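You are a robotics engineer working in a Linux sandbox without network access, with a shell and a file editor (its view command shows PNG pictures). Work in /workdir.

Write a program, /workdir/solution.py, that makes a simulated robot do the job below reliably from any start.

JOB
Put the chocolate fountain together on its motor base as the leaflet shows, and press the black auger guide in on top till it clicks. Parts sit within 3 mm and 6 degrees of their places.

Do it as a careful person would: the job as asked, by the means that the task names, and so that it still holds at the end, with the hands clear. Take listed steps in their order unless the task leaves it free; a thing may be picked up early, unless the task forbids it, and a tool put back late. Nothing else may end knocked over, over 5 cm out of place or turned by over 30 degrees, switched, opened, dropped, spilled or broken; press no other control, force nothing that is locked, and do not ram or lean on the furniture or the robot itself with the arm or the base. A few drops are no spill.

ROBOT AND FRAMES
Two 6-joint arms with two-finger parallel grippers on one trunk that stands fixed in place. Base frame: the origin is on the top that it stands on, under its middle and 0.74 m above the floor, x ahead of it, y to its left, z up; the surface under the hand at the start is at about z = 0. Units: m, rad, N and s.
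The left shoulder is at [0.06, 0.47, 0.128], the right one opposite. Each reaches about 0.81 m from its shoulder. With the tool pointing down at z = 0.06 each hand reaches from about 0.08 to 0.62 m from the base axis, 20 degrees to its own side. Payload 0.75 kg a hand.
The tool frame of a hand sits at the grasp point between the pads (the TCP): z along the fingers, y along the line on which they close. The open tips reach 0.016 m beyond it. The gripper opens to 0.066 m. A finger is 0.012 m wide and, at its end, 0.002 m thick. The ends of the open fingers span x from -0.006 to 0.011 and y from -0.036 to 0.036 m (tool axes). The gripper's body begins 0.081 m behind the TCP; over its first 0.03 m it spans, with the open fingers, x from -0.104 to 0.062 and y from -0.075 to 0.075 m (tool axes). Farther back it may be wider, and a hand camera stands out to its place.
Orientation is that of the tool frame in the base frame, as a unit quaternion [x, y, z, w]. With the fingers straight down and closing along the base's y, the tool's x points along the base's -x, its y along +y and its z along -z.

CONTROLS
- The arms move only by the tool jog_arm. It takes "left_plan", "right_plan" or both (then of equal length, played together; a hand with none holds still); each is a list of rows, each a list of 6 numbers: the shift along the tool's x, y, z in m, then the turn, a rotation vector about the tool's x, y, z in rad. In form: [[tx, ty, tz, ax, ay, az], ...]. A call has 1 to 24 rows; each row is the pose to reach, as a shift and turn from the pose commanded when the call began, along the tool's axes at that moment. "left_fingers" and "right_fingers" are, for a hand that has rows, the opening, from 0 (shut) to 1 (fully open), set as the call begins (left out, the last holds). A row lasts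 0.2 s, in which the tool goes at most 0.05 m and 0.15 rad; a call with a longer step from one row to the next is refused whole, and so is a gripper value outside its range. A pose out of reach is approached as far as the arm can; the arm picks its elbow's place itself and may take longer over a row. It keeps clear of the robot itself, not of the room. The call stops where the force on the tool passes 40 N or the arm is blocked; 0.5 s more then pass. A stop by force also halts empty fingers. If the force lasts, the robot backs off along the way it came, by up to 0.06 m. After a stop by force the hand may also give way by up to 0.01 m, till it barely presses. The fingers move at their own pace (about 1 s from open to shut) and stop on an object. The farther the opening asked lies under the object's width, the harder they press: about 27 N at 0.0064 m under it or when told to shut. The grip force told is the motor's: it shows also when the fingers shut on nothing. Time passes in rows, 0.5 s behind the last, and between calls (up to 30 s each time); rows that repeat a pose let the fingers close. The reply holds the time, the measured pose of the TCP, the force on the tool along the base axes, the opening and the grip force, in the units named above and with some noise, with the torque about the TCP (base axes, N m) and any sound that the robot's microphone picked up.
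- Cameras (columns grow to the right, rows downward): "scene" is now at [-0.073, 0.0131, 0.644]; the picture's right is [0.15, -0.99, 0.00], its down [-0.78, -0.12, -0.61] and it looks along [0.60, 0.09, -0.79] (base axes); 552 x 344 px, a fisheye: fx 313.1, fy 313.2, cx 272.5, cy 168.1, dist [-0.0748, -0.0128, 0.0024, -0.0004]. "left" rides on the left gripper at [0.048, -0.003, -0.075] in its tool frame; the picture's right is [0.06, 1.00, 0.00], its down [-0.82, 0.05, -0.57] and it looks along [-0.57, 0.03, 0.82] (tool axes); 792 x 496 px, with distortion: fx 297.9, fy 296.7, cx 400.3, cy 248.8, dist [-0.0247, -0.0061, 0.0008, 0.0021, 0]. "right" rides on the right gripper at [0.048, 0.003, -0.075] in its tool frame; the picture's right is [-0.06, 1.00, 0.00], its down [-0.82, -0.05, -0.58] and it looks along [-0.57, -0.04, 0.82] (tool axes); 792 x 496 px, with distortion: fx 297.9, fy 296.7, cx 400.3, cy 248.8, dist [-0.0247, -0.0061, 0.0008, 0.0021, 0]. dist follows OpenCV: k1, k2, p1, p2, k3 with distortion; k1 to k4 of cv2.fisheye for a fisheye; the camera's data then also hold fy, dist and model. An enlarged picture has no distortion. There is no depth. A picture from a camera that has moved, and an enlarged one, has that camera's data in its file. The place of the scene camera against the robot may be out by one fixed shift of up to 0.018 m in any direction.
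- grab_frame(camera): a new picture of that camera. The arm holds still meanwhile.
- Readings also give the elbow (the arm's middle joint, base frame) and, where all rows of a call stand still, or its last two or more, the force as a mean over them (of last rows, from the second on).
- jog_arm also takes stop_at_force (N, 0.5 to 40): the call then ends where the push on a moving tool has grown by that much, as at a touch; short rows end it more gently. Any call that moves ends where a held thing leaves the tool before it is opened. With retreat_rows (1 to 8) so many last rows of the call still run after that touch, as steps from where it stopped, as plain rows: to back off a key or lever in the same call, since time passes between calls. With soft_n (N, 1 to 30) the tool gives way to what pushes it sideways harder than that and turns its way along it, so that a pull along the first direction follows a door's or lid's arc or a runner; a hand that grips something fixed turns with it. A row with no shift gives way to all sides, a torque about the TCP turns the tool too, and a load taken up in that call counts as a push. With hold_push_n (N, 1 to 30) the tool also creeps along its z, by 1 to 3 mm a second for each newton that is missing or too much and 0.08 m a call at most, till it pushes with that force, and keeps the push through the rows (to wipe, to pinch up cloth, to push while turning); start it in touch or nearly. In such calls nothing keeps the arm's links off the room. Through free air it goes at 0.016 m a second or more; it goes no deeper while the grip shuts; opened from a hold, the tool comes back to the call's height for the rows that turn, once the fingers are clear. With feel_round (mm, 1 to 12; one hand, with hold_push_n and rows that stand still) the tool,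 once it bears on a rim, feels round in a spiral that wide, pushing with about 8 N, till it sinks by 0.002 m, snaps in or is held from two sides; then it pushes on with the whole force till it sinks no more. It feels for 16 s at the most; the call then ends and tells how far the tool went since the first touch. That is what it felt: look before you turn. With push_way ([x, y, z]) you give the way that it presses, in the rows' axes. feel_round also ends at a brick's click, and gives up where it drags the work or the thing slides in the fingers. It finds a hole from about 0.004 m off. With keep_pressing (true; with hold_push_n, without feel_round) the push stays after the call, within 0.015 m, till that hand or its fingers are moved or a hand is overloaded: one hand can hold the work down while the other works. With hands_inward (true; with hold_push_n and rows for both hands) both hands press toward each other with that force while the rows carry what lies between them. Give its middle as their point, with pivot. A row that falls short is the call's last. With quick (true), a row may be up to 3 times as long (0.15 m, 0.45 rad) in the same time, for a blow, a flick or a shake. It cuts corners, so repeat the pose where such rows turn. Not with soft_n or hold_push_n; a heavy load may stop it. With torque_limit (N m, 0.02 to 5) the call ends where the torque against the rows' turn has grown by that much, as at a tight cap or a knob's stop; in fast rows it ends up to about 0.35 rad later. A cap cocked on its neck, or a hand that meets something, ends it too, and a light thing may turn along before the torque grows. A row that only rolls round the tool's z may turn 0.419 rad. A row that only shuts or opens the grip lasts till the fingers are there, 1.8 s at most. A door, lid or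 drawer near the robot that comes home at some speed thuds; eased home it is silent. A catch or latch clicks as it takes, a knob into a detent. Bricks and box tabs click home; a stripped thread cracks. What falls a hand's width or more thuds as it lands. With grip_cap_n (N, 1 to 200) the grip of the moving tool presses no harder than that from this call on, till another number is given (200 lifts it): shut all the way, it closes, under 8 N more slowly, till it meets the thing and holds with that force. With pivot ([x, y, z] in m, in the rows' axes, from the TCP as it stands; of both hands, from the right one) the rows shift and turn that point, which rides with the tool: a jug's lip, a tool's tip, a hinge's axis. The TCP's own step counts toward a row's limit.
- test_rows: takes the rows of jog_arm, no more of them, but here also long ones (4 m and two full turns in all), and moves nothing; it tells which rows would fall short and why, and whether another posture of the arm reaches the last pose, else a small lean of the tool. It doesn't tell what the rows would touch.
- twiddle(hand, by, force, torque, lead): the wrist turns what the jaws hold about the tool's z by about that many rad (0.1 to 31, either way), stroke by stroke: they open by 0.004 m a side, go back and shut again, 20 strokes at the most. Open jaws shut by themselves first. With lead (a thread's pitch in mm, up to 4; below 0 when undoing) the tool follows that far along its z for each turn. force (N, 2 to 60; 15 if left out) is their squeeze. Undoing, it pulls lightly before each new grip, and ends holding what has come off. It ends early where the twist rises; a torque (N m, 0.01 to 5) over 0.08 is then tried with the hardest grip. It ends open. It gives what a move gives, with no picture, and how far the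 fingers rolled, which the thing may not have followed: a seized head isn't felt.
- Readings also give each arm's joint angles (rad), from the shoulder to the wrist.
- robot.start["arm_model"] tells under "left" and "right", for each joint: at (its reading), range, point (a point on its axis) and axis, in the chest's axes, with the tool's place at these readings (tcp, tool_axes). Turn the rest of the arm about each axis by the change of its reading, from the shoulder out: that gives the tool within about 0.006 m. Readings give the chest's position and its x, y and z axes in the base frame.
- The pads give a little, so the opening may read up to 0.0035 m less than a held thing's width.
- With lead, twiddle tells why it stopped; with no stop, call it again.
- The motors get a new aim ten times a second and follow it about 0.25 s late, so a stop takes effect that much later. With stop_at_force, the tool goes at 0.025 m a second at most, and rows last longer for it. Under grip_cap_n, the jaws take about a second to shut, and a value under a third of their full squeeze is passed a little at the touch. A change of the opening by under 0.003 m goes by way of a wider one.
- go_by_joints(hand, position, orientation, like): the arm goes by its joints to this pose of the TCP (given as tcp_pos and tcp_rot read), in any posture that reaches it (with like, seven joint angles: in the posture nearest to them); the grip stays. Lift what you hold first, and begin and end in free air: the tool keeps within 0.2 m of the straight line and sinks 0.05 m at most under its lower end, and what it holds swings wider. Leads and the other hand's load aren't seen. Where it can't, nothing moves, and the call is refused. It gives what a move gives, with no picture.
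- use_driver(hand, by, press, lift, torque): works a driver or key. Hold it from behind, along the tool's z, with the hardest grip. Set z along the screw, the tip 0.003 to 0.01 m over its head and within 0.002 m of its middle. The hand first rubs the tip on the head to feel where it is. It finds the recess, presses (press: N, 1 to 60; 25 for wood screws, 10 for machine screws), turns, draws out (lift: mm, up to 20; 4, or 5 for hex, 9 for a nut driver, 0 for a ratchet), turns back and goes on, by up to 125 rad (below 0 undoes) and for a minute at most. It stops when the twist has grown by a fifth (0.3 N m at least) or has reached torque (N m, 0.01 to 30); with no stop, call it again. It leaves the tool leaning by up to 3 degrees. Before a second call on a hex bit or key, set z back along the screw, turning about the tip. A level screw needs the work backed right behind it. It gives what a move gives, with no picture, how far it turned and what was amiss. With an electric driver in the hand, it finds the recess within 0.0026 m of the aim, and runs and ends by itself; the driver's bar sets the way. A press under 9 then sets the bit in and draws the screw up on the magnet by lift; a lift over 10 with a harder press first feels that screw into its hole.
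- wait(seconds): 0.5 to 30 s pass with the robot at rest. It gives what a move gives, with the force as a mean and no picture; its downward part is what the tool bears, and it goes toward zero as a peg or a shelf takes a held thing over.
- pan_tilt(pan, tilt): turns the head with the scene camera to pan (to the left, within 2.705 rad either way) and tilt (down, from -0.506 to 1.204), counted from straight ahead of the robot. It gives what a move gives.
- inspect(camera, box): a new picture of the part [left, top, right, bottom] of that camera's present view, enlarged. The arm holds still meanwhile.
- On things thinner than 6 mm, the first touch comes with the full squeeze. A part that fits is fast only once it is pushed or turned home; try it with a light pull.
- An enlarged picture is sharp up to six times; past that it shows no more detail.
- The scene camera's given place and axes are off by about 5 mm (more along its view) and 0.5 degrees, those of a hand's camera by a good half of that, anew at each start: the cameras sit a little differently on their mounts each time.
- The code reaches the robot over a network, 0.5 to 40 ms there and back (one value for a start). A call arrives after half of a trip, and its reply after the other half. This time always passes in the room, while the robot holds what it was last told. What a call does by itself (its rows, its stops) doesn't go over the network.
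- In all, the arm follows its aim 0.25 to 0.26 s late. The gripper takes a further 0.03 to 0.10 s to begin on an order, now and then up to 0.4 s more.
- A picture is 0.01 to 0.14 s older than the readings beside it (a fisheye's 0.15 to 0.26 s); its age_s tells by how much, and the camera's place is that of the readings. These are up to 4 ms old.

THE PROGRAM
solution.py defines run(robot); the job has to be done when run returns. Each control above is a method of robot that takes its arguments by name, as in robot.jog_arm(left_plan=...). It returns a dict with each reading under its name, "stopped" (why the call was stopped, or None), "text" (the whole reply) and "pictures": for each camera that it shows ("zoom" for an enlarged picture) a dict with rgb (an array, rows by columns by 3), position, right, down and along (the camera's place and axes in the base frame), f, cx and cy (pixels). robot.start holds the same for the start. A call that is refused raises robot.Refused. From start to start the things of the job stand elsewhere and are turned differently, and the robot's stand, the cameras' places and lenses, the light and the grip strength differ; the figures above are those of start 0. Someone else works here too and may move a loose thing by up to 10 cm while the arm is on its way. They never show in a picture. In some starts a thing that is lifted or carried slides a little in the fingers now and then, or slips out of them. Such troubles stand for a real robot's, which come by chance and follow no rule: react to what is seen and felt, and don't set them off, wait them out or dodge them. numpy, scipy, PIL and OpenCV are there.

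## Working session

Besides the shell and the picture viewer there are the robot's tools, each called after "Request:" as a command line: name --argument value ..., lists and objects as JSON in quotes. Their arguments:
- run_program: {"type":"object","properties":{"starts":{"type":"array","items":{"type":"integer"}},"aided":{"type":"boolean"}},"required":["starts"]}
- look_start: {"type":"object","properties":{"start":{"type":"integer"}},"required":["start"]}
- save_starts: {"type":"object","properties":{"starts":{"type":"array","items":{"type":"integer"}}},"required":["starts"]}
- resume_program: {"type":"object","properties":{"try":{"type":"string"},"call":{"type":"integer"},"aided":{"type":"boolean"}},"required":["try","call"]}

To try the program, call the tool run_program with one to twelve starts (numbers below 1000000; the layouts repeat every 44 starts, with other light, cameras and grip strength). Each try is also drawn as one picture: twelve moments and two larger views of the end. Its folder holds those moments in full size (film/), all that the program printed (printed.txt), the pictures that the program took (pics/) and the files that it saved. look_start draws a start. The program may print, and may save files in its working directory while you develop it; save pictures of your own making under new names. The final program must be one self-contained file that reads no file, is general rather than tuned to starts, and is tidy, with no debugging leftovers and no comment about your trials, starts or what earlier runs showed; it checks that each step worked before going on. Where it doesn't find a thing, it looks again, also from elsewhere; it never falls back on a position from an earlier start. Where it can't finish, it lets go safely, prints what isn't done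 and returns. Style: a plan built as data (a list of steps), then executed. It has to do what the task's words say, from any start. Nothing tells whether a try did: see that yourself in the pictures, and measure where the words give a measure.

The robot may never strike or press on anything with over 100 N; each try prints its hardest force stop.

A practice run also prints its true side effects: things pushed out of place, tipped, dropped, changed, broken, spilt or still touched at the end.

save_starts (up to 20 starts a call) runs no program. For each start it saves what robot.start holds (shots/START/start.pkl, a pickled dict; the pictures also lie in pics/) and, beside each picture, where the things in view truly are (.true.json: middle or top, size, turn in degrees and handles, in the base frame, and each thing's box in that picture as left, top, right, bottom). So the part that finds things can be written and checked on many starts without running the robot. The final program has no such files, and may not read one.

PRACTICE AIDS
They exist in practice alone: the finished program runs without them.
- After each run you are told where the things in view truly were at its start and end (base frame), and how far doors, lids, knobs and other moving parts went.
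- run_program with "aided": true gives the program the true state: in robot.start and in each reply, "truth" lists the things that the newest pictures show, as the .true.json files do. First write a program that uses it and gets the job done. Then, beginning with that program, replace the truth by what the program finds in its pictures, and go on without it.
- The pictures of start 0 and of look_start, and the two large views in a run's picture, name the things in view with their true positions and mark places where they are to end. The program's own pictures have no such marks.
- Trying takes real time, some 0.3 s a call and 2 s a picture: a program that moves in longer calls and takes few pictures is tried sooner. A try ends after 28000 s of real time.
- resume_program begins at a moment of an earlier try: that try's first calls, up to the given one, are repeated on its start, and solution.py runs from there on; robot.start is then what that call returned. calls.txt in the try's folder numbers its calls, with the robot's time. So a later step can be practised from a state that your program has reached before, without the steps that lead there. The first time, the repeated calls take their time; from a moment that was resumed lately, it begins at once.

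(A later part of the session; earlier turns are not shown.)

```bash
cd /workdir; cat dev/arm.py dev/link.py dev/room.py
```

```text
class Trouble(Exception):
    """Something went wrong that a new try may mend."""


def divided(corners, counts):
    """A joint path with each of its legs cut into so many pieces."""
    legs = [np.linspace(a, b, count, endpoint=False) for a, b, count in zip(corners, corners[1:], counts)]
    return np.vstack(legs + [corners[-1]])


class Arm:
    """One arm: its readings, what the cameras have shown of their errors, and its moves."""

    STIFFNESS = np.array([80, 230, 240, 27, 74, 27])
    ERROR_SIZE = np.array([0.02, 0.015, 0.015, 0.05, 0.03, 0.05, 0.008, 0.008])
    ERROR_DRIFT = np.array([0.002, 0.005, 0.005, 0.015, 0.01, 0.01, 0.001, 0.001])

    def __init__(self, robot, side):
        self.robot, self.side = robot, side
        model, chest = robot.start["arm_model"][side], np.array(robot.start["chest position"])
        self.nominal, self.linkage = Linkage(model, chest), Linkage(model, chest)
        self.offsets = np.zeros(6)
        self.doubt = np.diag(self.ERROR_SIZE ** 2)
        self.slack = np.array([0.003, 0.007, 0.006, 0.004, 0.002, 0.003])
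        self.lag = np.zeros(6)
        self.clicked, self.least_gap = False, np.inf
        self.read(robot.start)
        self.aim = self.corrected_at = self.q
        self.mount = inverse(self.nominal.tool(self.q)) @ camera_pose(robot.start["pictures"][side])
        self.mount_error = np.eye(4)

    def read(self, reply):
        """Take the joint angles from a reply, refined by the finer reading of the tool's pose."""
        def reading(name):
            return np.array(reply[f"{self.side}_{name}"])

        q = reading("joint angles")[JOINTS] * self.nominal.signs
        T = self.nominal.tool(q)
        R = Rotation.from_quat(reading("tcp_rot")).as_matrix()
        miss = difference(T, pose(reading("tcp_pos"), R))
        weights = np.repeat([20.0, 1.0], 3)
        J = self.nominal.jacobian(q) * weights[:, None]
        self.q = q + np.linalg.solve(J.T @ J + np.eye(6), J.T @ (miss * weights))
        self.gap, self.force = float(reading("finger_gap")), reading("ft_force")
        self.clicked |= bool(re.search(r"heard.*(snap|click)", reply["text"]))
        if "left the tool" in (reply.get("stopped") or ""):
            self.least_gap = np.inf

    @property
    def holds(self):
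        """Whether the fingers still have what they shut on."""
        return self.gap > self.least_gap

    @property
    def joints(self):
        return self.q + self.offsets

    @property
    def lead(self):
        """How far the motors' aim has to lie above the arm to bear its weight."""
        return np.clip(self.aim - self.q - self.lag, -0.05, 0.05)

    @property
    def tool(self):
        return self.linkage.tool(self.joints)

    def balls(self):
        return self.linkage.balls(self.joints, self.gap)

    def true_camera(self, given):
        """The best knowledge of the hand camera's pose, from the pose that its picture gives."""
        return self.tool @ inverse(self.mount_error) @ inverse(self.nominal.tool(self.q)) @ given

    def correct(self, local, true, noise):
        """Learn the arm's errors from the true origin and axis of a frame given in the tool's frame."""
        travel = min(1.0, 0.1 + np.linalg.norm(self.q - self.corrected_at))
        self.doubt = self.doubt + np.diag((travel * self.ERROR_DRIFT) ** 2)
        self.corrected_at = self.q
        J = np.c_[self.linkage.jacobian(self.joints, local[:3, 3])[:5], np.eye(5, 2)]
        gain = self.doubt @ J.T @ np.linalg.inv(J @ self.doubt @ J.T + np.diag(np.square(noise)))
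        change = gain @ way_to(self.tool @ local, true)[:5]
        self.doubt = self.doubt - gain @ J @ self.doubt
        self.offsets = self.offsets + change[:6]
        self.linkage.shoulder = self.linkage.shoulder + np.r_[change[6:], 0]

    def jog(self, rows, fingers=None, **options):
        options[f"{self.side}_plan"] = np.asarray(rows, float).tolist()
        if fingers is not None:
            options[f"{self.side}_fingers"] = fingers
        reply = self.robot.jog_arm(**options)
        self.read(reply)
        return reply

    def set_gap(self, gap):
        self.jog(np.zeros((2, 6)), min(gap / OPEN_GAP, 1.0))
        self.least_gap = np.inf

    def shut(self, thin):
        """Shut the fingers on a part. The opening doesn't tell whether they have a thin one."""
        self.set_gap(0.0)
        self.least_gap = -np.inf if thin else max(self.gap - 0.008, 0.003)

    def aim_at(self, q):
        """Give the motors a known aim close to where they are."""
        T, like = self.nominal.tool(q), np.zeros(7)
        like[JOINTS] = q * self.nominal.signs
        self.aim, self.lag = q, np.zeros(6)
        try:
            self.read(self.robot.go_by_joints(hand=self.side, position=T[:3, 3].tolist(), like=like.tolist(),
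                                              orientation=Rotation.from_matrix(T[:3, :3]).as_quat().tolist()))
        except self.robot.Refused:
            self.jog(np.zeros((1, 6)))

    def strides(self, path):
        """The length of each leg of a joint path, in rows at travelling speed."""
        T = self.linkage.tool(path)
        turns = rotation_vector(T[1:, :3, :3] @ np.swapaxes(T[:-1, :3, :3], 1, 2))
        return np.max([np.linalg.norm(np.diff(T[:, :3, 3], axis=0), axis=1) / 0.035,
                       np.linalg.norm(turns, axis=1) / 0.095, abs(np.diff(path, axis=0)).max(1) / 0.15], axis=0)

    def paced(self, path, speed):
        """The joint path from here, cut into rows that go at this share of the travelling speed."""
        dense = divided([self.joints, *path], [30] * len(path))
        rows = np.r_[0, np.cumsum(self.strides(dense))] / speed
        marks = np.linspace(0, rows[-1], int(rows[-1]) + 2)[1:]
        return np.array([np.interp(marks, rows, joint) for joint in dense.T]).T

    def go(self, path, speed=1.0):
        """Go along a joint path, taking up the slack of each joint that turns back."""
        aims, last, lead = [self.aim], self.joints, self.lead
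        for q in self.paced(path, speed):
            moving = abs(q - last) > 2e-4
            self.lag, last = np.where(moving, np.sign(q - last) * self.slack, self.lag), np.where(moving, q, last)
            aims.append(q - self.offsets + lead + self.lag)
        self.play(aims + [aims[-1]] * (1 + min(2, len(aims) // 3)), lead)

    def play(self, aims, lead):
        """Give the motors one aim after the other. Where the arm is stopped, it stays there with this lead."""
        aims = divided(aims, (self.strides(np.array(aims)) / 1.3).astype(int) + 1)
        poses = self.nominal.tool(aims)
        for first in range(0, len(poses) - 1, 24):
            rows = inverse(poses[first]) @ poses[first + 1:first + 25]
            stopped = self.jog(np.c_[rows[:, :3, 3], rotation_vector(rows[:, :3, :3])])["stopped"]
            self.aim = aims[first + len(rows)]
            if stopped or abs(self.aim - self.q).max() > 0.3:
                self.aim_at(self.q + lead)
                raise Trouble(f"the {self.side} arm didn't get there: {stopped or 'it fell short'}")

    def path_through(self, local, goals):
        """A joint path that takes a frame on the tool straight through the origins and axes of the goals."""
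        q, path = self.joints, []
        weights = np.array([1, 1, 1, 0.15, 0.15, 0.03])
        for goal in goals:
            start = self.linkage.tool(q) @ local
            way = way_to(start, goal)
            count = int(np.linalg.norm(way * weights) / 0.01) + 1
            for aim in [nudged(start, way * k / count) for k in range(1, count + 1)]:
                for _ in range(3):
                    J = self.linkage.jacobian(q, local[:3, 3]) * weights[:, None]
                    miss = way_to(self.linkage.tool(q) @ local, aim) * weights
                    q = q + np.linalg.solve(J.T @ J + 0.008 ** 2 * np.eye(6), J.T @ miss)
                path.append(q)
        return path

    def gauge(self):
        """Measure each joint's slack under the present load, by a small swing up and back."""
        swing = np.array([0.012, 0.016, 0.016, 0.016, -0.016, 0.016])
        self.aim_at(self.aim)
        for _ in range(2):
            self.go([self.joints - swing], 0.15)
            before = self.q
            self.go([self.joints + swing], 0.15)
            short = 1 - (self.q - before) / swing
            self.slack = np.clip(self.slack + short * abs(swing) / 2, 0.001, 0.03)
            self.lag = np.sign(swing) * self.slack
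            if short.max() < 0.75:
                break

    def land(self, local, goal):
        """Back off a little and come down on the goal. The joints then trail their aims alike each time."""
        above, target = (self.path_through(local, [raised(goal, height)])[-1] for height in (0.007, 0.0))
        run = target - above
        way = np.where(abs(run) > 0.002, np.sign(run), np.where(self.lag < 0, -1, 1))
        start = target - way * np.maximum(abs(run), 0.005)
        self.go([start, target], 0.12)

    def bring(self, local, goal, tolerance=0.002, speed=0.35):
        """Take a frame on the tool straight to the goal through free air."""
        if np.linalg.norm(way_to(self.tool @ local, goal)[:3]) > 0.005:
            self.go(self.path_through(local, [goal]), speed)
        for attempt in range(4):
            miss = np.linalg.norm(way_to(self.tool @ local, goal)[:3] * (1, 1, 0.5))
            if miss < tolerance:
                return
            if attempt > 1 and miss > 0.006:
                raise Trouble(f"something is in the {self.side} hand's way")
            self.land(local, goal)

    def press(self, force, seconds, **options):
        """Creep straight down till the tool pushes with this force, then ease off."""
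        lower = self.path_through(np.eye(4), [raised(self.tool, -0.005)])[-1] - self.joints + self.aim
        way = unit((inverse(self.nominal.tool(self.aim)) @ self.nominal.tool(lower))[:3, 3])
        lead = self.lead
        self.jog(np.zeros((round(seconds / 0.2), 6)), hold_push_n=force, push_way=way.tolist(), **options)
        self.aim_at(self.q + lead)

    def press_to_click(self, forces):
        """Bear straight down on what the tool rests on, harder and harder till it clicks, then ease off."""
        rest, lead, start = self.aim - self.lag, self.lead, self.tool @ pose(PADS)
        give = -self.linkage.jacobian(self.joints, PADS)[2] / self.STIFFNESS
        for force in forces:
            aside = np.linalg.norm(way_to(start, self.tool @ pose(PADS))[:2])
            if self.clicked or aside > 0.004:
                break
            aim = rest + give * force + np.clip(give * force, -self.slack, self.slack)
            self.play(divided([self.aim, aim, aim], (2, 2)), lead)
        self.aim_at(self.q + lead)


# ---------------------------------------------------------------- arms

JOINTS = [0, 1, 3, 4, 5, 6]
OPEN_GAP = 0.066
LEAST_KNEE, LEAST_WRIST_BEND = 0.38, 0.22
PADS = np.array([0.003, 0.0, 0.010])
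FINGER_BALLS = np.array([(3, 3, 9, 6), (3, 5, -3, 9), (3, 8, -20, 13), (-10, 12, -42, 13), (15, 12, -42, 13),
                         (-15, 14, -63, 15), (20, 14, -63, 15)]) / 1000
BODY_BALLS = np.array([(49, 0, -78, 15), (-85, -12, -122, 32), (-85, 12, -122, 32), (0, 0, -145, 36), (0, 0, -200, 40)]
                      + [(x, y, -100, 23) for x in (-13, 13) for y in (-58, -20, 20, 58)]) / 1000
FINGERS = slice(0, 2 * len(FINGER_BALLS))
HAND = slice(0, FINGERS.stop + len(BODY_BALLS))
UPPER_ARM = slice(-5, None)


def tool_axes(heading, lean):
    """The tool pointing down, leaning toward the heading, its fingers closing level."""
    return about(2, heading) @ about(1, np.pi - lean)


class Linkage:
    """An arm's kinematics: waist, shoulder, elbow and a roll-pitch-roll wrist. All of it works on arrays."""

    def __init__(self, model, chest):
        points = np.array(model["point"])
        self.shoulder = points[1] + chest
        self.signs = np.ones(6)
        self.signs[[0, 3, 5]] = np.sign(model["axis"][0][2])
        upper = points[3] - points[1]
        self.upper = np.linalg.norm(upper)
        self.fore = np.linalg.norm(points[5] - points[3])
        self.hand = np.linalg.norm(model["tcp"] - points[5])
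        waist = self.signs[0] * model["at"][0]
        self.bend = np.arctan2(upper[:2] @ (np.cos(waist), np.sin(waist)), upper[2]) - model["at"][1]
        self.limits = np.array(model["range"])[JOINTS].T + [[0.12], [-0.12]]
        self.limits[0, [2, 4]] = self.bend + LEAST_KNEE, LEAST_WRIST_BEND

    def links(self, q):
        """The upper arm's corner, the elbow, the wrist and the tool's pose."""
        q = np.moveaxis(q, -1, 0)
        waist = about(2, q[0])
        corner = self.shoulder + waist @ about(1, q[1]) @ UP * self.upper * np.cos(self.bend)
        elbow = self.shoulder + waist @ about(1, q[1] + self.bend) @ UP * self.upper
        forearm = waist @ about(1, q[1] + q[2])
        wrist = elbow + forearm @ UP * self.fore
        R = forearm @ about(2, q[3]) @ about(1, q[4]) @ about(2, q[5])
        return corner, elbow, wrist, pose(wrist + R @ UP * self.hand, R)

    def tool(self, q):
        return self.links(q)[3]

    def solve(self, T):
        """Joint angles for tool poses; NaN where out of reach."""
        x, y, z = np.moveaxis(T[..., :3, 3] - T[..., :3, 2] * self.hand - self.shoulder, -1, 0)
        cosine = (x * x + y * y + z * z - self.upper ** 2 - self.fore ** 2) / (2 * self.upper * self.fore)
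        knee = np.arccos(np.where(abs(cosine) < 1, cosine, np.nan))
        rise = np.arctan2(np.hypot(x, y), z) - np.arctan2(self.fore * np.sin(knee), self.upper + self.fore * cosine)
        waist = np.arctan2(y, x)
        W = about(1, -rise - knee) @ about(2, -waist) @ T[..., :3, :3]
        roll = np.arctan2(W[..., 1, 2], W[..., 0, 2])
        W = about(2, -roll) @ W
        return np.stack([waist, rise - self.bend, knee + self.bend, roll, np.arctan2(W[..., 0, 2], W[..., 2, 2]),
                         np.arctan2(W[..., 1, 0], W[..., 1, 1])], -1)

    def jacobian(self, q, point=(0, 0, 0)):
        """How a point of the tool shifts and turns with each joint."""
        T, moved = self.tool(q), self.tool(q + 1e-5 * np.eye(6))
        shifts = (moved - T)[:, :3] @ np.r_[point, 1]
        return np.c_[shifts, rotation_vector(moved[:, :3, :3] @ T[:3, :3].T)].T * 1e5

    def balls(self, q, gap=OPEN_GAP):
        """Balls (x, y, z, radius) that cover the fingers, the hand's body, the forearm and the upper arm."""
        corner, elbow, wrist, T = self.links(q)
        finger = FINGER_BALLS + (0, gap / 2, 0, 0)
        hand = np.vstack([finger, finger * (1, -1, 1, 1), BODY_BALLS])
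        centres = [hand[:, :3] @ np.swapaxes(T[..., :3, :3], -1, -2) + T[..., None, :3, 3]]
        for low, high in ((wrist, elbow), (self.shoulder + 0 * corner, corner)):
            centres.append(low[..., None, :] + np.linspace(0.2, 1, 5)[:, None] * (high - low)[..., None, :])
        centres = np.concatenate(centres, -2)
        radii = np.broadcast_to(np.r_[hand[:, 3], [0.035] * 10][:, None], centres.shape[:-1] + (1,))
        return np.concatenate([centres, radii], -1)

    def bearing(self, point):
        return np.arctan2(point[1] - self.shoulder[1], point[0] - self.shoulder[0])


# ---------------------------------------------------------------- keeping clear

LEANS = np.arange(-8, 9) * 0.14
ROLLS = np.arange(-2, 3) * 0.2
HEADINGS = np.arange(-12, 12) * np.pi / 12
CLUTTER_HEIGHT = 0.065
SIDE_LIMIT = 0.575


class Room:
    """What an arm has to keep clear of: upright cylinders, the other arm, and whatever surrounds the work area."""

    def __init__(self, cylinders, fence, other_arm):
        self.cylinders = np.array(cylinders, float)
        self.fence = fence
        self.other_arm = other_arm

    def beyond(self, points):
        """How far the points lie outside the work area, and how far of that is away from the robot."""
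        outside = points[..., :2] @ self.fence[:, :2].T + self.fence[:, 2]
        return outside.max(-1), outside[..., self.fence[:, 0] > 0.7].max(-1, initial=-1)

    def gaps(self, points, width=0.0, skip=None):
        """The distance from points, or level discs of this radius, to the nearest thing."""
        x, y, z = np.moveaxis(points[..., None, :3], -1, 0)
        cx, cy, radius, top = self.cylinders.T
        gaps = np.hypot(np.maximum(np.hypot(x - cx, y - cy) - radius - width, 0), np.maximum(z - top, 0))
        if skip is not None:
            gaps = np.where(skip, 1.0, gaps)
        outside, ahead = self.beyond(points)
        clutter = np.clip(CLUTTER_HEIGHT + 1.5 * (ahead + width - 0.02), CLUTTER_HEIGHT, 0.27)
        around = np.hypot(np.maximum(0.04 - outside - width, 0), np.maximum(points[..., 2] - clutter, 0))
        return np.min([gaps.min(-1), around, SIDE_LIMIT - abs(points[..., 1]) - width], axis=0)

    def clearances(self, linkage, q, gap=OPEN_GAP):
        """The room around each of the arm's balls. The fingers may touch what stands in line with the pads."""
        balls = linkage.balls(q, gap)
        pads = linkage.tool(q)[..., :2, :] @ np.r_[PADS, 1]
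        skip = np.zeros(balls.shape[:-1] + (len(self.cylinders),), bool)
        skip[..., FINGERS, :] = np.linalg.norm(pads[..., None, None, :] - self.cylinders[:, :2], axis=-1) < 0.012
        skip[..., UPPER_ARM, :] = np.linalg.norm(self.cylinders[:, :2] - linkage.shoulder[:2], axis=1) < 0.03
        room = np.minimum(self.gaps(balls, skip=skip), balls[..., 2] + 0.005)
        room[..., HAND] = np.minimum(room[..., HAND], ball_gaps(balls[..., HAND, :], balls[..., UPPER_ARM, :]) - 0.01)
        return np.minimum(room, ball_gaps(balls, self.other_arm) - 0.01) - balls[..., 3]

    def postures(self, linkage, tools, way, gap, sights=()):
        """The cost of coming down onto each of the tool poses by way of these shifts, and the joints at their start.

        sights: pairs of points and an eye from which the arm shouldn't hide them."""
        shifts = divided([*way, np.zeros(3)], [2] * len(way))
        q, (low, high) = linkage.solve(pose(shifts) @ tools[..., None, :, :]), linkage.limits
        usable = ((q > low) & (q < high)).all((-2, -1)) & (abs(np.diff(q, axis=-2)).max((-2, -1)) < 0.7)
        cost, good = np.full(usable.shape, np.inf), q[usable]
        if len(good):
            room = self.clearances(linkage, good, gap).min((1, 2))
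            _, _, elbow, _, wrist, _ = good.min(1).T
            cost[usable] = (0.4 * good[:, -1, 3] ** 2 + 0.2 * good[:, -1, 5] ** 2
                            + shortfall(wrist, 0.5) + shortfall(elbow - linkage.bend, 0.75)
                            + np.where(room > 0.004, 1.5 * shortfall(room, 0.025), np.inf))
            for points, eye in sights:
                cost[usable] += 2 * Balls(linkage.balls(good[:, -1], gap / 2)).hides(points, eye).mean(1) ** 2
        return cost, q[..., 0, :]

    def route(self, linkage, start, goal, gap=OPEN_GAP, load=None):
        """The shortest clear joint path among some simple ones. load: the held part's frame and shape."""
        def room(q):
            around = self.clearances(linkage, q, gap)
            if load is None:
                return around
            T, shape = linkage.tool(q) @ load[0], load[1]
            axis = T[:, None, :3, 3] + T[:, None, :3, 2] * np.linspace(0, shape.height, 3)[:, None]
            below = axis - UP * shape.radius * np.hypot(T[:, 0, 2], T[:, 1, 2])[:, None, None]
            others = ball_gaps(axis, self.other_arm), ball_gaps(axis, linkage.balls(q)[:, UPPER_ARM])
            return np.c_[around, self.gaps(below, shape.radius), below[..., 2], np.minimum(*others) - shape.radius,
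                         0.1 * (T[:, 2, 2] - 0.5)]

        def lifted(q, shoulder, elbow):
            pitch = q[4] + (q[1] + q[2] - shoulder - elbow) * np.cos(q[3])
            return np.clip([q[0], shoulder, elbow, q[3], pitch, q[5]], *linkage.limits)

        def length(path):
            return (abs(np.diff(path, axis=0)) * (1, 1, 1, 0.5, 0.5, 0.5)).max(1).sum()

        def clear(path):
            legs = (np.linspace(a, b, int(length([a, b]) / 0.04) + 2) for a, b in zip(path, path[1:]))
            return all((room(leg) >= needed).all() for leg in legs)

        needed = np.minimum(room(np.array([start, goal])).min(0) - 0.003, 0.025)
        paths = [[start, goal]]
        for shoulder, elbow in itertools.product(np.arange(-0.8, 0.81, 0.16), np.arange(0.8, 2.41, 0.2)):
            first, middle, last = (lifted(q, shoulder, elbow) for q in (start, (start + goal) / 2, goal))
            paths += [[start, *stops, goal] for stops in ([first], [middle], [last], [first, last])]
        path = next(filter(clear, sorted(paths, key=length)), None)
        if path is None:
            chance = np.random.default_rng(0)
            stops = start + chance.random((1500, 1)) * (goal - start) + chance.normal(0, 0.4, (1500, 6))
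            stops = np.clip(stops, *linkage.limits)
            stops = stops[(room(stops) >= needed).all(1)][:150]
            firsts, lasts = ([q for q in stops if clear([end, q])] for end in (start, goal))
            paths = [[start, first, last, goal] for first in firsts for last in lasts]
            path = next(filter(clear, sorted(paths, key=length)[:200]), None)
        return path and path[1:]


def ball_gaps(points, balls):
    """The distance from each point to the surface of the nearest ball."""
    apart = np.linalg.norm(points[..., :, None, :3] - balls[..., None, :, :3], axis=-1)
    return (apart - balls[..., None, :, 3]).min(-1)


def shortfall(value, wanted):
    return np.maximum(0, 1 - value / wanted) ** 2
```

```bash
cd /workdir; cat dev/cell.py; cat dev/hook.py dev/drop.py; cat dev/ed.py; cat dev/feas2.py
```

```text
# ---------------------------------------------------------------- looking

# How far a fitted pose may lie from where it was sought, in shift and in turn.
STANDING = (0.004, 0.004, 0.002, 0.004, 0.004, 0.2)
FALLEN = (0.008, 0.008, 0.006, 0.06, 0.06, 0.06)
ON_TOWER = (0.003, 0.003, 0.0003, 0.004, 0.004, 1e-4)


def spun(T, shape):
    """T with each of the spins about its axis that the shape has to be tried at."""
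    return [T @ pose(np.zeros(3), about(2, spin)) for spin in shape.spins]


def tilted(T, shape, angle, sides=6):
    """T itself and T tilted by this angle to so many sides, about the shape's middle."""
    middle = UP * shape.height / 2
    return [T] + [T @ pose(middle, turn(axis * angle)) @ pose(-middle) for axis in circle(sides)]


def swayed(T, camera):
    """T as it would seem to stand if the camera were turned by a few degrees to any side."""
    return [camera @ pose(np.zeros(3), turn(axis * 0.045 * ring)) @ inverse(camera) @ T
            for ring in range(4) for axis in circle(max(6 * ring, 1))]


def fallen(shape):
    """The poses in which the shape can lie on the table or lean on something."""
    tilts = [*shape.falls, *(np.arange(0.5, 1.5, 0.17) if shape.height > 0.1 else (0.15, 0.3))]
    return [T for tilt in tilts
            for T in shape.resting(about(2, np.arange(48 if tilt < 3 else 1) * np.pi / 24) @ about(1, tilt))]


def aligner(T, goal):
    """The motion that puts T's origin and axis on those of the goal."""
    return nudged(T, way_to(T, goal)) @ inverse(T)


def upright(T, height=0.0):
    """T stood upright at this height, keeping its spin."""
    return pose(np.r_[T[:2, 3], height], turn(turn_between(T[:3, 2], UP)) @ T[:3, :3])


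class Cell:
    """The robot with its cameras, and where the parts are known to be."""

    def __init__(self, robot):
        self.robot = robot
        self.arms = {side: Arm(robot, side) for side in ("left", "right")}
        self.lenses = dict(robot.start["pictures"])
        self.scene = camera_pose(self.lenses["scene"])
        self.fixes = {camera: np.eye(4) for camera in ("scene", "left", "right")}
        self.poses = {}
        self.tower = [BASE]
        self.first_edges = None
        self.ground, self.fence = [], np.array([[1.0, 0.0, -0.5]])

    def other(self, arm):
        return self.arms["right" if arm.side == "left" else "left"]

    def camera(self, name):
        if name == "scene":
            return self.fixes[name] @ self.scene
        arm = self.arms[name]
        return self.fixes[name] @ arm.tool @ inverse(arm.mount_error) @ arm.mount

    def settle(self):
        reply = self.robot.wait(seconds=0.5)
        for arm in self.arms.values():
            arm.read(reply)

    def picture(self, name, box):
        return self.robot.inspect(camera=name, box=[int(round(edge)) for edge in box])["pictures"]["zoom"]

    def view(self, name, picture):
        given = camera_pose(picture)
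        return View(picture, self.fixes[name] @ (given if name == "scene" else self.arms[name].true_camera(given)))

    def look(self, name, shape, T, margin):
        """An enlarged view of the shape at T with a margin around it."""
        lens = self.lenses[name]
        size = np.array(lens["rgb"].shape[1::-1])
        ring = circle(12) * (shape.radius + margin)
        points = apply(inverse(self.camera(name)) @ T, np.vstack([ring - UP * margin,
                                                                  ring + UP * (shape.height + margin)]))
        angle = np.arctan2(np.linalg.norm(points[:, :2], axis=1), points[:, 2])
        bent = angle * (1 + lens["dist"][0] * angle ** 2) if name == "scene" else np.tan(np.minimum(angle, 1.3))
        pixels = unit(points[:, :2]) * bent[:, None] * lens["f"] + (lens["cx"], lens["cy"])
        low, high = np.clip([pixels.min(0), pixels.max(0)], 0, size)
        middle, half = (low + high) / 2, np.maximum((high - low) / 2, size / 14)
        return self.view(name, self.picture(name, np.r_[np.maximum(middle - half, 0), np.minimum(middle + half, size)]))

    def overview(self, name):
        """All that a camera shows of the table, put together from enlarged pictures."""
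        if name == "scene":
            boxes = [(u - 75, v - 75, u + 75, v + 75) for u in (140, 265, 390) for v in (110, 235)]
        else:
            boxes = [(u, v, u + 416, v + 260) for u in (0, 376) for v in (0, 236)]
        return self.view(name, joined([self.picture(name, box) for box in boxes], 800 if name == "scene" else 550))

    def bodies(self, without=()):
        """All that may hide a part: the other parts and the arms."""
        return ([(Balls(arm.balls()), np.eye(4)) for arm in self.arms.values()]
                + [(SHAPES[name], T) for name, T in self.poses.items() if name not in without])

    def calibrate_hand(self, arm):
        """Find how the hand's camera sits on its mount, from where the open fingertips show."""
        picture = self.picture(arm.side, (200, 110, 600, 360))
        view = View(picture, inverse(arm.nominal.tool(arm.q)) @ camera_pose(picture))
        fit = seek([view], Fingertips(), [np.eye(4)], (0.009,) * 3, (0.004,) * 3 + (0.002,) * 3)
        if fit.score > SEEN:
            arm.mount_error = fit.pose
        return fit.score > SEEN

    def candidates(self, view, name, starts, step=0.003):
        """The fits of the part that show best when the starts are moved over the free table, best first."""
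        shape, found = SHAPES[name], []
        shifts, others = grid(0.06, 0.06, 0, step), self.bodies([name])
        for x, y, T in itertools.product(np.arange(-0.06, 0.55, 0.12), np.arange(-0.42, 0.55, 0.12), starts):
            found += peaks([view], shape, pose([x, y, 0]) @ T, shifts, step, [], -300)
        taken = self.covers([name, "basin" * ("basin" in self.tower), STAND * (name == "auger")])
        centres, reach = taken[:, :2], taken[:, 2] + 0.6 * shape.radius
        free = [(score, T) for score, T in found
                if (np.linalg.norm(along(T, shape.height / 2)[:2] - centres, axis=1) > reach).all()]
        fits = [refine([view], shape, T, np.maximum(FALLEN if tilt_of(T) else STANDING, 0.004), others, step + 0.001)
                for _, T in sorted(free, key=lambda peak: -peak[0])[:min(8 + len(starts) // 2, 40)]]
        shown = [fit for fit in fits if fit.count > max(20, 0.4 * len(outline(view, shape, fit.pose, margin=-300)[0]))]
        return sorted(shown, key=lambda fit: -fit.score)

    def confirm(self, name, camera, T, half, least=SEEN):
        """Look closely for a part that should rest near T, and note its pose if it is there.

        Tells whether it is, or None if that can't be seen."""
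        shape, others = SHAPES[name], self.bodies([name])
        view = self.look(camera, shape, T, half + 0.005)
        if len(outline(view, shape, T, others)[0]) < 40:
            return None
        fits = []
        for end in tilted(T, shape, np.pi, int(lying(T) or np.pi in shape.falls)):
            sigma = FALLEN if 0.1 < tilt_of(T) < 3 else STANDING
            fits.append(seek([view], shape, spun(end, shape), (half, half, 0), sigma, others))
        fit = max(fits, key=lambda fit: fit.score)
        if fit.score <= least:
            return False
        self.poses[name] = upright(fit.pose, shape.span(T)[0]) if tilt_of(fit.pose) < 0.1 else fit.pose
        return True

    def find(self, name, camera, view, starts):
        """Search an overview for the part in any of these attitudes, and look closely at a find that stands out."""
        shape, fits = SHAPES[name], self.candidates(view, name, starts)
        middles = [along(fit.pose, shape.height / 2) for fit in fits]
        rivals = [fit.score for fit, middle in zip(fits, middles)
                  if np.linalg.norm(middle - middles[0]) > 0.02 + shape.height / 2]
        if fits and fits[0].score > max(rivals, default=0) + 0.05:
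            T = fits[0].pose
            self.confirm(name, camera, upright(T) if tilt_of(T) < 0.1 else T, 0.008 + 0.022 * lying(T), SURE)

    def search(self, names, camera, falls):
        """Search the table with one camera for parts whose places aren't known; with falls, also fallen over."""
        view = self.overview(camera)
        if not self.poses and camera == "scene":
            self.level_scene(view)
            self.first_edges = view.field(1)
        for name in sorted(names, key=lambda name: -SHAPES[name].radius):
            if name == "auger" and name not in self.poses and STAND in self.poses:
                self.confirm(name, camera, raised(self.poses[STAND], SHAPES[STAND].height), 0.005)
            if name not in self.poses:
                self.find(name, camera, view, [np.eye(4)])
        for name in names:
            if falls and name not in self.poses:
                if camera == "scene":
                    view.forget(self.first_edges)
                self.find(name, camera, view, fallen(SHAPES[name]))
        self.fence_in()

    def level_scene(self, view):
        """Correct the scene camera's height and tilt by the two widest parts, which stand on the table."""
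        for name in ("basin", BASE):
            found = self.candidates(view, name, [pose(UP * height) for height in (-0.016, 0.0, 0.016)], 0.005)
            if found:
                close = self.look("scene", SHAPES[name], found[0].pose, 0.012)
                fit = seek([close], SHAPES[name], [found[0].pose], (0.012,) * 3, (0.02,) * 6, self.bodies([name]))
                if fit.score > SEEN:
                    self.poses[name] = fit.pose
        if self.poses:
            mean = np.mean(list(self.poses.values()), axis=0)
            table = pose(mean[:3, 3], turn(turn_between(UP, unit(mean[:3, 2]))))
            self.fixes["scene"] = upright(table) @ inverse(table)
            view.camera = self.fixes["scene"] @ view.camera
            self.poses = {name: upright(self.fixes["scene"] @ T) for name, T in self.poses.items()}

    def turn_head(self):
        self.robot.pan_tilt(pan=0.0, tilt=1.0)
        self.scene = camera_pose(self.picture("scene", (0, 0, 200, 200)))

    def covers(self, without=()):
        """Upright cylinders (x, y, radius, top) that cover the parts."""
        return np.array([cylinder for name, T in self.poses.items() if name not in without
                         for cylinder in SHAPES[name].cover(T)]).reshape(-1, 4)

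    def top_near(self, cylinders, without=()):
        """The height of the tallest part that reaches into any of the cylinders."""
        own, others = np.array(cylinders)[:, None], self.covers(without)
        near = np.linalg.norm(own[..., :2] - others[:, :2], axis=2) < own[..., 2] + others[:, 2]
        return others[near.any(0), 3].max(initial=0.0)

    def fence_in(self):
        """Widen the work area to take in all parts."""
        self.ground += [(x, y) + rim[:2] * radius for x, y, radius, _ in self.covers() for rim in circle(16)]
        if self.ground:
            self.fence = ConvexHull(self.ground).equations

    def room(self, arm, without=(), extra=()):
        """The room for an arm's moves, leaving out the parts named and taking in the extra cylinders."""
        cylinders = [(*self.scene[:2, 3], 0.04, 0.8), (*self.scene[:2, 3], 0.06, 0.04), *extra, *self.covers(without)]
        for x, y, _ in (each.nominal.shoulder for each in self.arms.values()):
            cylinders += [(x, y, 0.115, 0.025), (x, y, 0.08, 0.085), (x, y, 0.05, 0.16)]
        return Room(cylinders, self.fence, self.other(arm).balls())

    def tower_body(self, host):
        """The host part with all that has been put on after it, in the host's frame."""
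        names = [name for name in self.tower[self.tower.index(host):] if name != "auger" or "column" not in self.tower]
        return names, Stack([(SHAPES[name], inverse(self.poses[host]) @ self.poses[name]) for name in names])

    def follow_tower(self, host):
        """Note where the tower stands now, as the scene camera sees it."""
        (names, body), T = self.tower_body(host), self.poses[host]
        for half in (0.007, 0.11):
            view = self.look("scene", body, T, half + 0.005)
            fit = seek([view], body, [T], (half, half, 0), ON_TOWER, self.bodies(names))
            shift = (fit.pose[:3, 3] - T[:3, 3]) * (1, 1, 0)
            if fit.score > (FAINT if half > 0.01 and np.linalg.norm(shift) < 0.004 else PLAIN):
                for name in self.tower:
                    self.poses[name] = pose(shift) @ self.poses[name]
                return
        raise Trouble("the tower doesn't show")

    def train_on_tower(self, arm, host):
        """Correct a watching hand's camera so that it sees the tower where the scene camera does."""
        self.settle()
        self.fixes[arm.side] = fix = np.eye(4)
        for foot, margin, half in ((BASE, 0.06, 0.018), (host, 0.012, 0.008)):
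            (names, body), T = self.tower_body(foot), self.poses[foot]
            view = self.look(arm.side, body, T, margin)
            starts = swayed(T, self.camera(arm.side)) if half > 0.01 else [T]
            fit = seek([view], body, starts, (half,) * 3, (0.02,) * 3 + (0.06, 0.06, 1e-4), self.bodies(names))
            if fit.score < SEEN:
                raise Trouble(f"the {arm.side} hand's camera doesn't see the tower")
            self.fixes[arm.side] = fix = aligner(fit.pose, T) @ fix
        seen = inverse(fix @ arm.tool) @ T
        arm.correct(seen, T, (0.002, 0.002, 0.002, 0.004, 0.004))
        self.fixes[arm.side] = aligner(arm.tool @ seen, T)

    def anchor(self, view, host, half=0.0):
        """Correct a view's camera so that it sees the tower where that is known to stand. Tells whether it shows."""
        (names, body), T = self.tower_body(host), self.poses[host]
        sigma = (FREE[:5] if half else (0.002,) * 3 + (0.01, 0.01)) + (1e-4,)
        if half:
            fit = seek([view], body, [T], (half,) * 3, sigma, self.bodies(names))
        else:
            fit = refine([view], body, T, sigma, self.bodies(names), 0.003)
        shows = fit.score > SEEN and fit.count > 50
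        view.anchor, view.doubt = T[:3, 3], fit.spread if shows else np.diag(np.square(sigma))
        if shows:
            view.camera = aligner(fit.pose, T) @ view.camera
        return shows


# ================================================================ DEBUG (not in the final program)
import pickle, os, sys, time, traceback, io
TRUE = {'motor base': 'fountain motor base', 'basin': 'fountain basin', 'column': 'fountain column'}
DBG = dict(truth={}, n=0, calls=0, job=None, step=None, t0=time.time())
def fm(v, k=1e3, d=1): return "[" + " ".join(f"{x*k:.{d}f}" for x in np.ravel(v)) + "]"
if isinstance(RESUME, dict): RESUME = '/workdir/runs/' + RESUME[int(re.search(r'start(\d+)', os.getcwd())[1])] + '.pkl'
_log = open("dbg.txt", "w")
_print = print
def say(*a): _print(f"c{DBG['calls']}", *a, file=_log, flush=True)
def _overlay(view, shape, T, others):
    im = cv2.cvtColor(np.uint8(view.rgb), cv2.COLOR_RGB2BGR)
    for u in view.project(outline(view, shape, T, others, 7)[0]): cv2.circle(im, tuple(int(x) for x in np.round(u * 16)), 14, (0, 0, 255), -1, cv2.LINE_AA, 4)
    return im
def _seat(fit, shape):
    job, step = DBG['job'], DBG['step']
    txt = " SEAT " + fm(-way_to(fit.pose, job.planner.goal(step))[:5], d=1)
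    a, b = (DBG['truth'].get(TRUE.get(k, k)) for k in (step.part, step.host))
    if a and b:
        mid = apply(fit.pose, UP * shape.height / 2) - apply(job.cell.poses[step.host], UP * SHAPES[step.host].height / 2)
        txt += " ERR " + fm(mid - (np.array(a['centre']) - b['centre'])) + f" tilt {a['tilt']}"
    return txt + " A " + ' '.join(DBG.pop('anch', []))
_blend = blend
def blend(views, shape, T, prior, sigma, others):
    fit = _blend(views, shape, T, prior, sigma, others)
    say(f"#{DBG['n']} {sys._getframe(1).f_code.co_name} {DBG['step'].part} score {fit.score:.2f} n{fit.count} moved {fm(way_to(prior, fit.pose)[:5])} sd {fm(np.sqrt(np.diag(fit.spread))[:3])}" + _seat(fit, shape))
    return fit
_seek = seek
def seek(views, shape, starts, half, sigma, others=()):
    t = time.process_time(); fit = _seek(views, shape, starts, half, sigma, others); DBG['n'] += 1
    name = next((k for k, s in SHAPES.items() if s is shape), type(shape).__name__); who = sys._getframe(1).f_code.co_name
    txt = f"#{DBG['n']} {who} {name} score {fit.score:.2f} n{fit.count} moved {fm(way_to(starts[len(starts) // 2 * (len(starts) == 41)], fit.pose)[:5])}"
    job, step = DBG['job'], DBG['step']
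    if who == 'see_on_tower': txt += _seat(fit, shape)
    if who == 'confirm': txt += ' at ' + fm(along(fit.pose, shape.height / 2), d=0) + ' tilt %.0f' % np.degrees(np.arccos(np.clip(fit.pose[2, 2], -1, 1)))
    if who not in ('anchor', 'sight'): say(txt)
    os.makedirs("dbg", exist_ok=True)
    for k, v in enumerate(views): cv2.imwrite(f"dbg/{DBG['n']:03d}_{k}.jpg", _overlay(v, shape, fit.pose, others))
    if KEEP:
        pickle.dump(dict(name=name, who=who, pics=[(cv2.imencode('.png', np.uint8(v.rgb))[1], v.f, v.cx, v.cy, v.camera) for v in views], starts=starts, half=half, sigma=sigma, pose=fit.pose, score=fit.score,
                         truth=DBG['truth'], poses=job and job.cell.poses, tower=job and job.cell.tower, raw=[getattr(v, 'raw', v.camera) for v in views], others=[(next((k for k, s in SHAPES.items() if s is o), None) or o.balls, T) for o, T in others]), open(f"dbg/{DBG['n']:03d}.pkl", "wb"))
    return fit
_cands = Cell.candidates
def candidates(self, view, name, starts, step=0.003):
    t = time.process_time(); fits = _cands(self, view, name, starts, step); DBG['n'] += 1; h = SHAPES[name].height / 2
    say(f"#{DBG['n']} candidates {name} {len(starts)} {time.process_time() - t:.0f}s", ' '.join(f"{f.score:.2f}{fm(along(f.pose, h)[:2], d=0)}{np.degrees(np.arccos(np.clip(f.pose[2, 2], -1, 1))):.0f}" for f in fits[:4]), 'true', (DBG['truth'].get(TRUE.get(name, name)) or {}).get('centre'))
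    os.makedirs("dbg", exist_ok=True)
    if fits and len(starts) > 3:
        cv2.imwrite(f"dbg/{DBG['n']:03d}_0.jpg", _overlay(view, SHAPES[name], fits[0].pose, []))
        pickle.dump(dict(name=name, who='candidates', pics=[(cv2.imencode('.png', np.uint8(view.rgb))[1], view.f, view.cx, view.cy, view.camera)], truth=DBG['truth'], poses=self.poses, tower=self.tower, others=[(next((k for k, s in SHAPES.items() if s is o), None) or o.balls, T) for o, T in self.bodies([name])]), open(f"dbg/{DBG['n']:03d}.pkl", "wb"))
    return fits
Cell.candidates = candidates
class Counted:
    def __init__(s, robot): s.robot = robot; s.start = robot.start; s.Refused = robot.Refused
    def __getattr__(s, name):
        def call(**k):
            try: r = getattr(s.robot, name)(**k)
            except s.Refused as e: DBG['calls'] += 1; say("STOPPED refused", name, str(e)[:150]); raise
            DBG['calls'] += 1; DBG['last'] = r
            for t in r.get('truth') or []:
                old = DBG['truth'].get(t['name']); DBG['truth'][t['name']] = t; job = DBG['job']
                mine = job and job.move and TRUE.get(job.move.step.part, job.move.step.part) == t['name']
                if old and not mine and (np.linalg.norm(np.subtract(old['centre'], t['centre'])) > 0.004 or abs(old['tilt'] - t['tilt']) > 3): say("MOVED", t['name'], old['centre'], t['centre'], 'tilt', t['tilt'])
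            if r.get('stopped'): say("STOPPED", name, r['stopped'].replace('; the commanded pose is now the measured one', ''))
            for line in r['text'].split('\n'):
                if any(w in line.lower() for w in ('sound', 'click', 'thud', 'heard', 'felt')): say("TEXT", line[:300])
            return r
        return call
def _wrap(cls, name, after):
    old = getattr(cls, name)
    def new(self, *a, **k):
        c = DBG['calls']; r = old(self, *a, **k); after(self, r, DBG['calls'] - c, *a, **k); return r
    setattr(cls, name, new)
_wrap(Arm, 'go', lambda s, r, n, path, *a, **k: sys._getframe(2).f_code.co_name not in ('gauge',) and say(" ", s.side, sys._getframe(2).f_code.co_name, "miss", fm(way_to(s.tool, s.linkage.tool(path[-1]))[:5]), "F", fm(s.force, 1), "gap", fm(s.gap)))
_wrap(Arm, 'gauge', lambda s, r, n: say('  gauge', n, fm(s.slack), 'q', fm(s.q, 1, 2), 'lead', fm(s.lead)))
_aim_at = Arm.aim_at
def aim_at(self, q):
    b, F, t = self.tool, self.force, DBG.get('last', {}).get('time', 0); _aim_at(self, q); say('  aim_at', sys._getframe(1).f_code.co_name, 'moved', fm(way_to(b, self.tool)[:3]), 'F', fm(F, 1), fm(self.force, 1), 'dt %.1f' % (DBG['last']['time'] - t))
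Arm.aim_at = aim_at
_wrap(Arm, 'press', lambda s, r, n, *a, **k: say("  press", a, k or '', "F", fm(s.force, 1), "gap", fm(s.gap), "z %.1f" % (s.tool[2, 3] * 1e3)))
_wrap(Arm, 'play', lambda s, r, n, *a: sys._getframe(2).f_code.co_name == 'press_to_click' and say('  bear F', fm(s.force, 1), 'pads', fm(apply(s.tool, PADS)), 'gap', fm(s.gap)))
_wrap(Arm, 'set_gap', lambda s, r, n, o: say("  fingers", s.side, "%.3f" % o, "gap", fm(s.gap)))
_approach = Job.approach
def approach(self, r):
    say("move", r.step.part, f"{r.cost:.2f}", r.arm.side, fm(r.start, 1, 2), fm(r.end, 1, 2), fm(r.way, d=0), 'lean %.0f' % np.degrees(np.arctan2(-r.grip[0, 2], -r.grip[2, 2]))); _approach(self, r)
Job.approach = approach
_wrap(Job, 'note_grip', lambda s, r, n, T: sys._getframe(2).f_code.co_name == 'check_grip' and say('  pads at', fm(apply(inverse(s.move.grip), PADS)), 'up %.3f' % T[2, 2]))
_anchor = Cell.anchor
def anchor(self, view, host, half=0.0):
    b = view.raw = view.camera; r = _anchor(self, view, host, half); T = DBG['job'].planner.goal(DBG['step'])
    DBG.setdefault('anch', []).append(fm(way_to(T, view.camera @ inverse(b) @ T)[:3]) if r else 'no'); return r
Cell.anchor = anchor
_settle = Cell.settle
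def settle(self):
    b = {h: a.tool for h, a in self.arms.items()}; _settle(self)
    d = {h: way_to(b[h], a.tool)[:3] for h, a in self.arms.items()}
    if max(abs(x).max() for x in d.values()) > 0.0008: say("  creep", *[fm(x) for x in d.values()])
Cell.settle = settle
def _dump(job, tag):
    st = dict(arms={h: {k: v for k, v in a.__dict__.items() if k not in ('robot', 'nominal', 'linkage')} | dict(shoulder=a.linkage.shoulder) for h, a in job.cell.arms.items()},
              cell={k: v for k, v in job.cell.__dict__.items() if k not in ('robot', 'arms', 'first_edges')}, origin=job.origin,
              move=job.move and dict(job.move._asdict(), arm=job.move.arm.side, step=job.move.step._asdict()),
              start=job.robot.start, dbg=dict(n=DBG['n'], calls=DBG['calls'], truth=DBG['truth']), done=tag, attempt=DBG['attempt'])
    os.path.exists('edges.npy') or np.save('edges.npy', np.float16(job.cell.first_edges))
    pickle.dump(st, open(f"state_{DBG['calls']}.pkl", "wb")); say("=====", tag, f"state_{DBG['calls']} real {time.time()-DBG['t0']:.0f}s cpu {time.process_time():.0f}s", {h: fm(a.offsets, d=0) for h, a in job.cell.arms.items()})
_put_on = Job.put_on
def put_on(self, step, attempt):
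    if step.part in self.cell.tower: return
    if attempt < DBG.get('skip', 0): raise Trouble('(resumed)')
    DBG['skip'] = 0; DBG['step'], DBG['attempt'] = step, attempt; _dump(self, 'again' if attempt else step.part)
    if STOP == step.part or attempt > MOST: raise SystemExit
    return _put_on(self, step, attempt)
Job.put_on = put_on
def print(*a):
    if 'resumed' not in a[0]: _print(*a); say("TROUBLE", *a)
_init, _prepare = Job.__init__, Job.prepare
def init(self, robot):
    robot = Counted(robot); st = None
    if RESUME: st = pickle.load(open(RESUME, 'rb')); now = robot.start; robot.start = st['start']
    _init(self, robot); DBG['job'] = self
    if st:
        self.cell.__dict__.update(st['cell']); DBG.update(st['dbg']); self.origin = st['origin']; DBG['skip'] = st['attempt']; self.cell.first_edges = np.float32(np.load(os.path.dirname(RESUME) + '/edges.npy')); m = st['move']
        self.move = m and Move(**dict(m, arm=self.cell.arms[m['arm']], step=Step(**m['step'])))
        for h, a in self.cell.arms.items(): a.linkage.shoulder = st['arms'][h].pop('shoulder'); a.__dict__.update(st['arms'][h]); a.__dict__.pop('held_width', None)
Job.__init__ = init
Job.prepare = lambda self, attempt: None if RESUME else _prepare(self, attempt)
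_run = run
def run(robot):
    try: _run(robot)
    except SystemExit: pass
    except Exception: say('Traceback', ' / '.join(l.strip() for l in traceback.format_exc().split('\n') if l.startswith('  File') or not l.startswith(' ')).replace('File "solution.py", ', '')); print('EXC')
    say("END", f"real {time.time()-DBG['t0']:.0f}s")

# forced drops, to practise the recovery
_start = int(re.search(r'start(\d+)', os.getcwd())[1]); _drops = list(DROPS.get(_start, [])) if not RESUME else []
_go = Arm.go
def go(self, path, speed=1.0):
    job, who = DBG['job'], sys._getframe(1).f_code.co_name
    if job.move and job.move.arm is self and _drops and _drops[0][0] == job.move.step.part:
        _, phase, x = _drops[0]
        if who == ('travel' if phase == 'carry' else 'pick'):
            rows = self.paced(path, speed); k = len(rows) if phase == 'tilt' else max(1, int(len(rows) * x)); _go(self, list(rows[:k]), speed)
            if phase == 'tilt':
                goals = [self.tool @ pose(PADS, about(1, a)) @ pose(-PADS) for a in np.linspace(0, x, 8)]; q = self.linkage.solve(np.array(goals))
                lo, hi = self.linkage.limits; ok = np.cumprod(((q > lo) & (q < hi)).all(1)).astype(bool); _go(self, list(q[ok]), 0.5)
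            say('MOVED DROP', _drops.pop(0), fm(apply(self.tool, PADS), d=0), 'tilt %.0f' % np.degrees(tilt_of(self.tool @ job.move.grip)))
            self.jog(np.zeros((3, 6)), min(1, (self.gap + 0.025) / OPEN_GAP)); self.jog(np.zeros((2, 6)), 0.0); self.least_gap = np.inf
            raise Trouble('dropped')
    return _go(self, path, speed) if who == 'gauge' else _named[who](self, path, speed) if who in _named else _go(self, path, speed)
_named = {}
for _n in ('travel', 'pick', 'bring', 'land', 'approach', 'rise', 'put_back'):
    exec(f"def {_n}_(s, p, v): return _go(s, p, v)\n_named['{_n}'] = {_n}_")
Arm.go = go
_find = Cell.find
def find(self, name, camera, view, starts):
    _find(self, name, camera, view, starts)
    if name in ('crown', 'auger guide', 'column') and len(starts) == 1:
        keep = dict(self.poses); rivals = [f for f in _cands(self, view, name, starts) if name not in keep or np.linalg.norm(f.pose[:2, 3] - keep[name][:2, 3]) > 0.05]
        if rivals: say('RIVAL', name, '%.2f' % rivals[0].score); self.confirm(name, camera, upright(rivals[0].pose), 0.008); self.poses = keep
Cell.find = find
def sub(p,old,new,cnt=1):
    p='/workdir/dev/'+p; s=open(p).read(); assert old in s,(p,old); open(p,'w').write(s.replace(old,new) if cnt==0 else s.replace(old,new,cnt))
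def cut(p,a,b,new):
    p='/workdir/dev/'+p; s=open(p).read(); i=s.index(a); j=s.index(b,i) if b else len(s); open(p,'w').write(s[:i]+new+s[j:])
src=open('/workdir/dev/feas.py').read(); exec(src[:src.index("if __name__")])
def case(a):
    n,name,tilt=a; rng=np.random.default_rng(n*7+len(name)); job,c=layout(n); t=time.time()
    for step in PLAN:
        if step.part==name: break
        c.poses[step.part]=job.planner.goal(step,0); c.tower.append(step.part)
    job.withdraw(); sh=SHAPES[name]; home=c.poses.pop(name)[:3,3]
    for _ in range(200):
        R=about(2,rng.uniform(0,6.3))@about(1,tilt); mid=home*(1,1,0)+np.r_[rng.normal(0,0.05,2),0]
        T=pose(mid-R[:,2]*sh.height/2,R); T=raised(T,-sh.span(T)[0])
        cov=np.array(sh.cover(T)); oth=np.vstack([c.covers(['basin']),(0.06,0.47,0.11,0),(0.06,-0.47,0.11,0),(-0.07,0,0.06,0)])
        if (np.linalg.norm(cov[:,None,:2]-oth[:,:2],axis=2)>cov[:,None,2]+oth[:,2]).all(): break
    c.poses[name]=T; c.fence_in()
    out='t%d '%len(job.planner.takes(step,T))
    for _ in range(4):
        m=job.planner.direct(step)
        if m: out+='dir '+desc(m); break
        m=job.planner.detour(step)
        if not m: out+='---'; break
        out+='det '+desc(m)+'>%.0f '%np.degrees(tilt_of(m.place)); c.poses[name]=upright(m.place) if tilt_of(m.place)<max(sh.rights,default=0)+0.1 else m.place
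    return '%2d %-11s %.2f at %s d%.0f %s %.0fs'%(n,name,tilt,np.round(mid[:2],2),1e3*np.linalg.norm(mid[:2]-c.poses[BASE][:2,3]),out,time.time()-t)
if __name__=='__main__':
    from multiprocessing import Pool
    kinds=[('auger',np.pi/2),('column',1.63),('crown',np.pi),('auger guide',1.94),('auger guide',np.pi)]
    with Pool(2) as p: print('\n'.join(p.map(case,[(n,*k) for k in kinds[:1]+[('auger',0.85),('column',1.3)] for n in (0,6,8,13,22,3,4,5)],1)))
```

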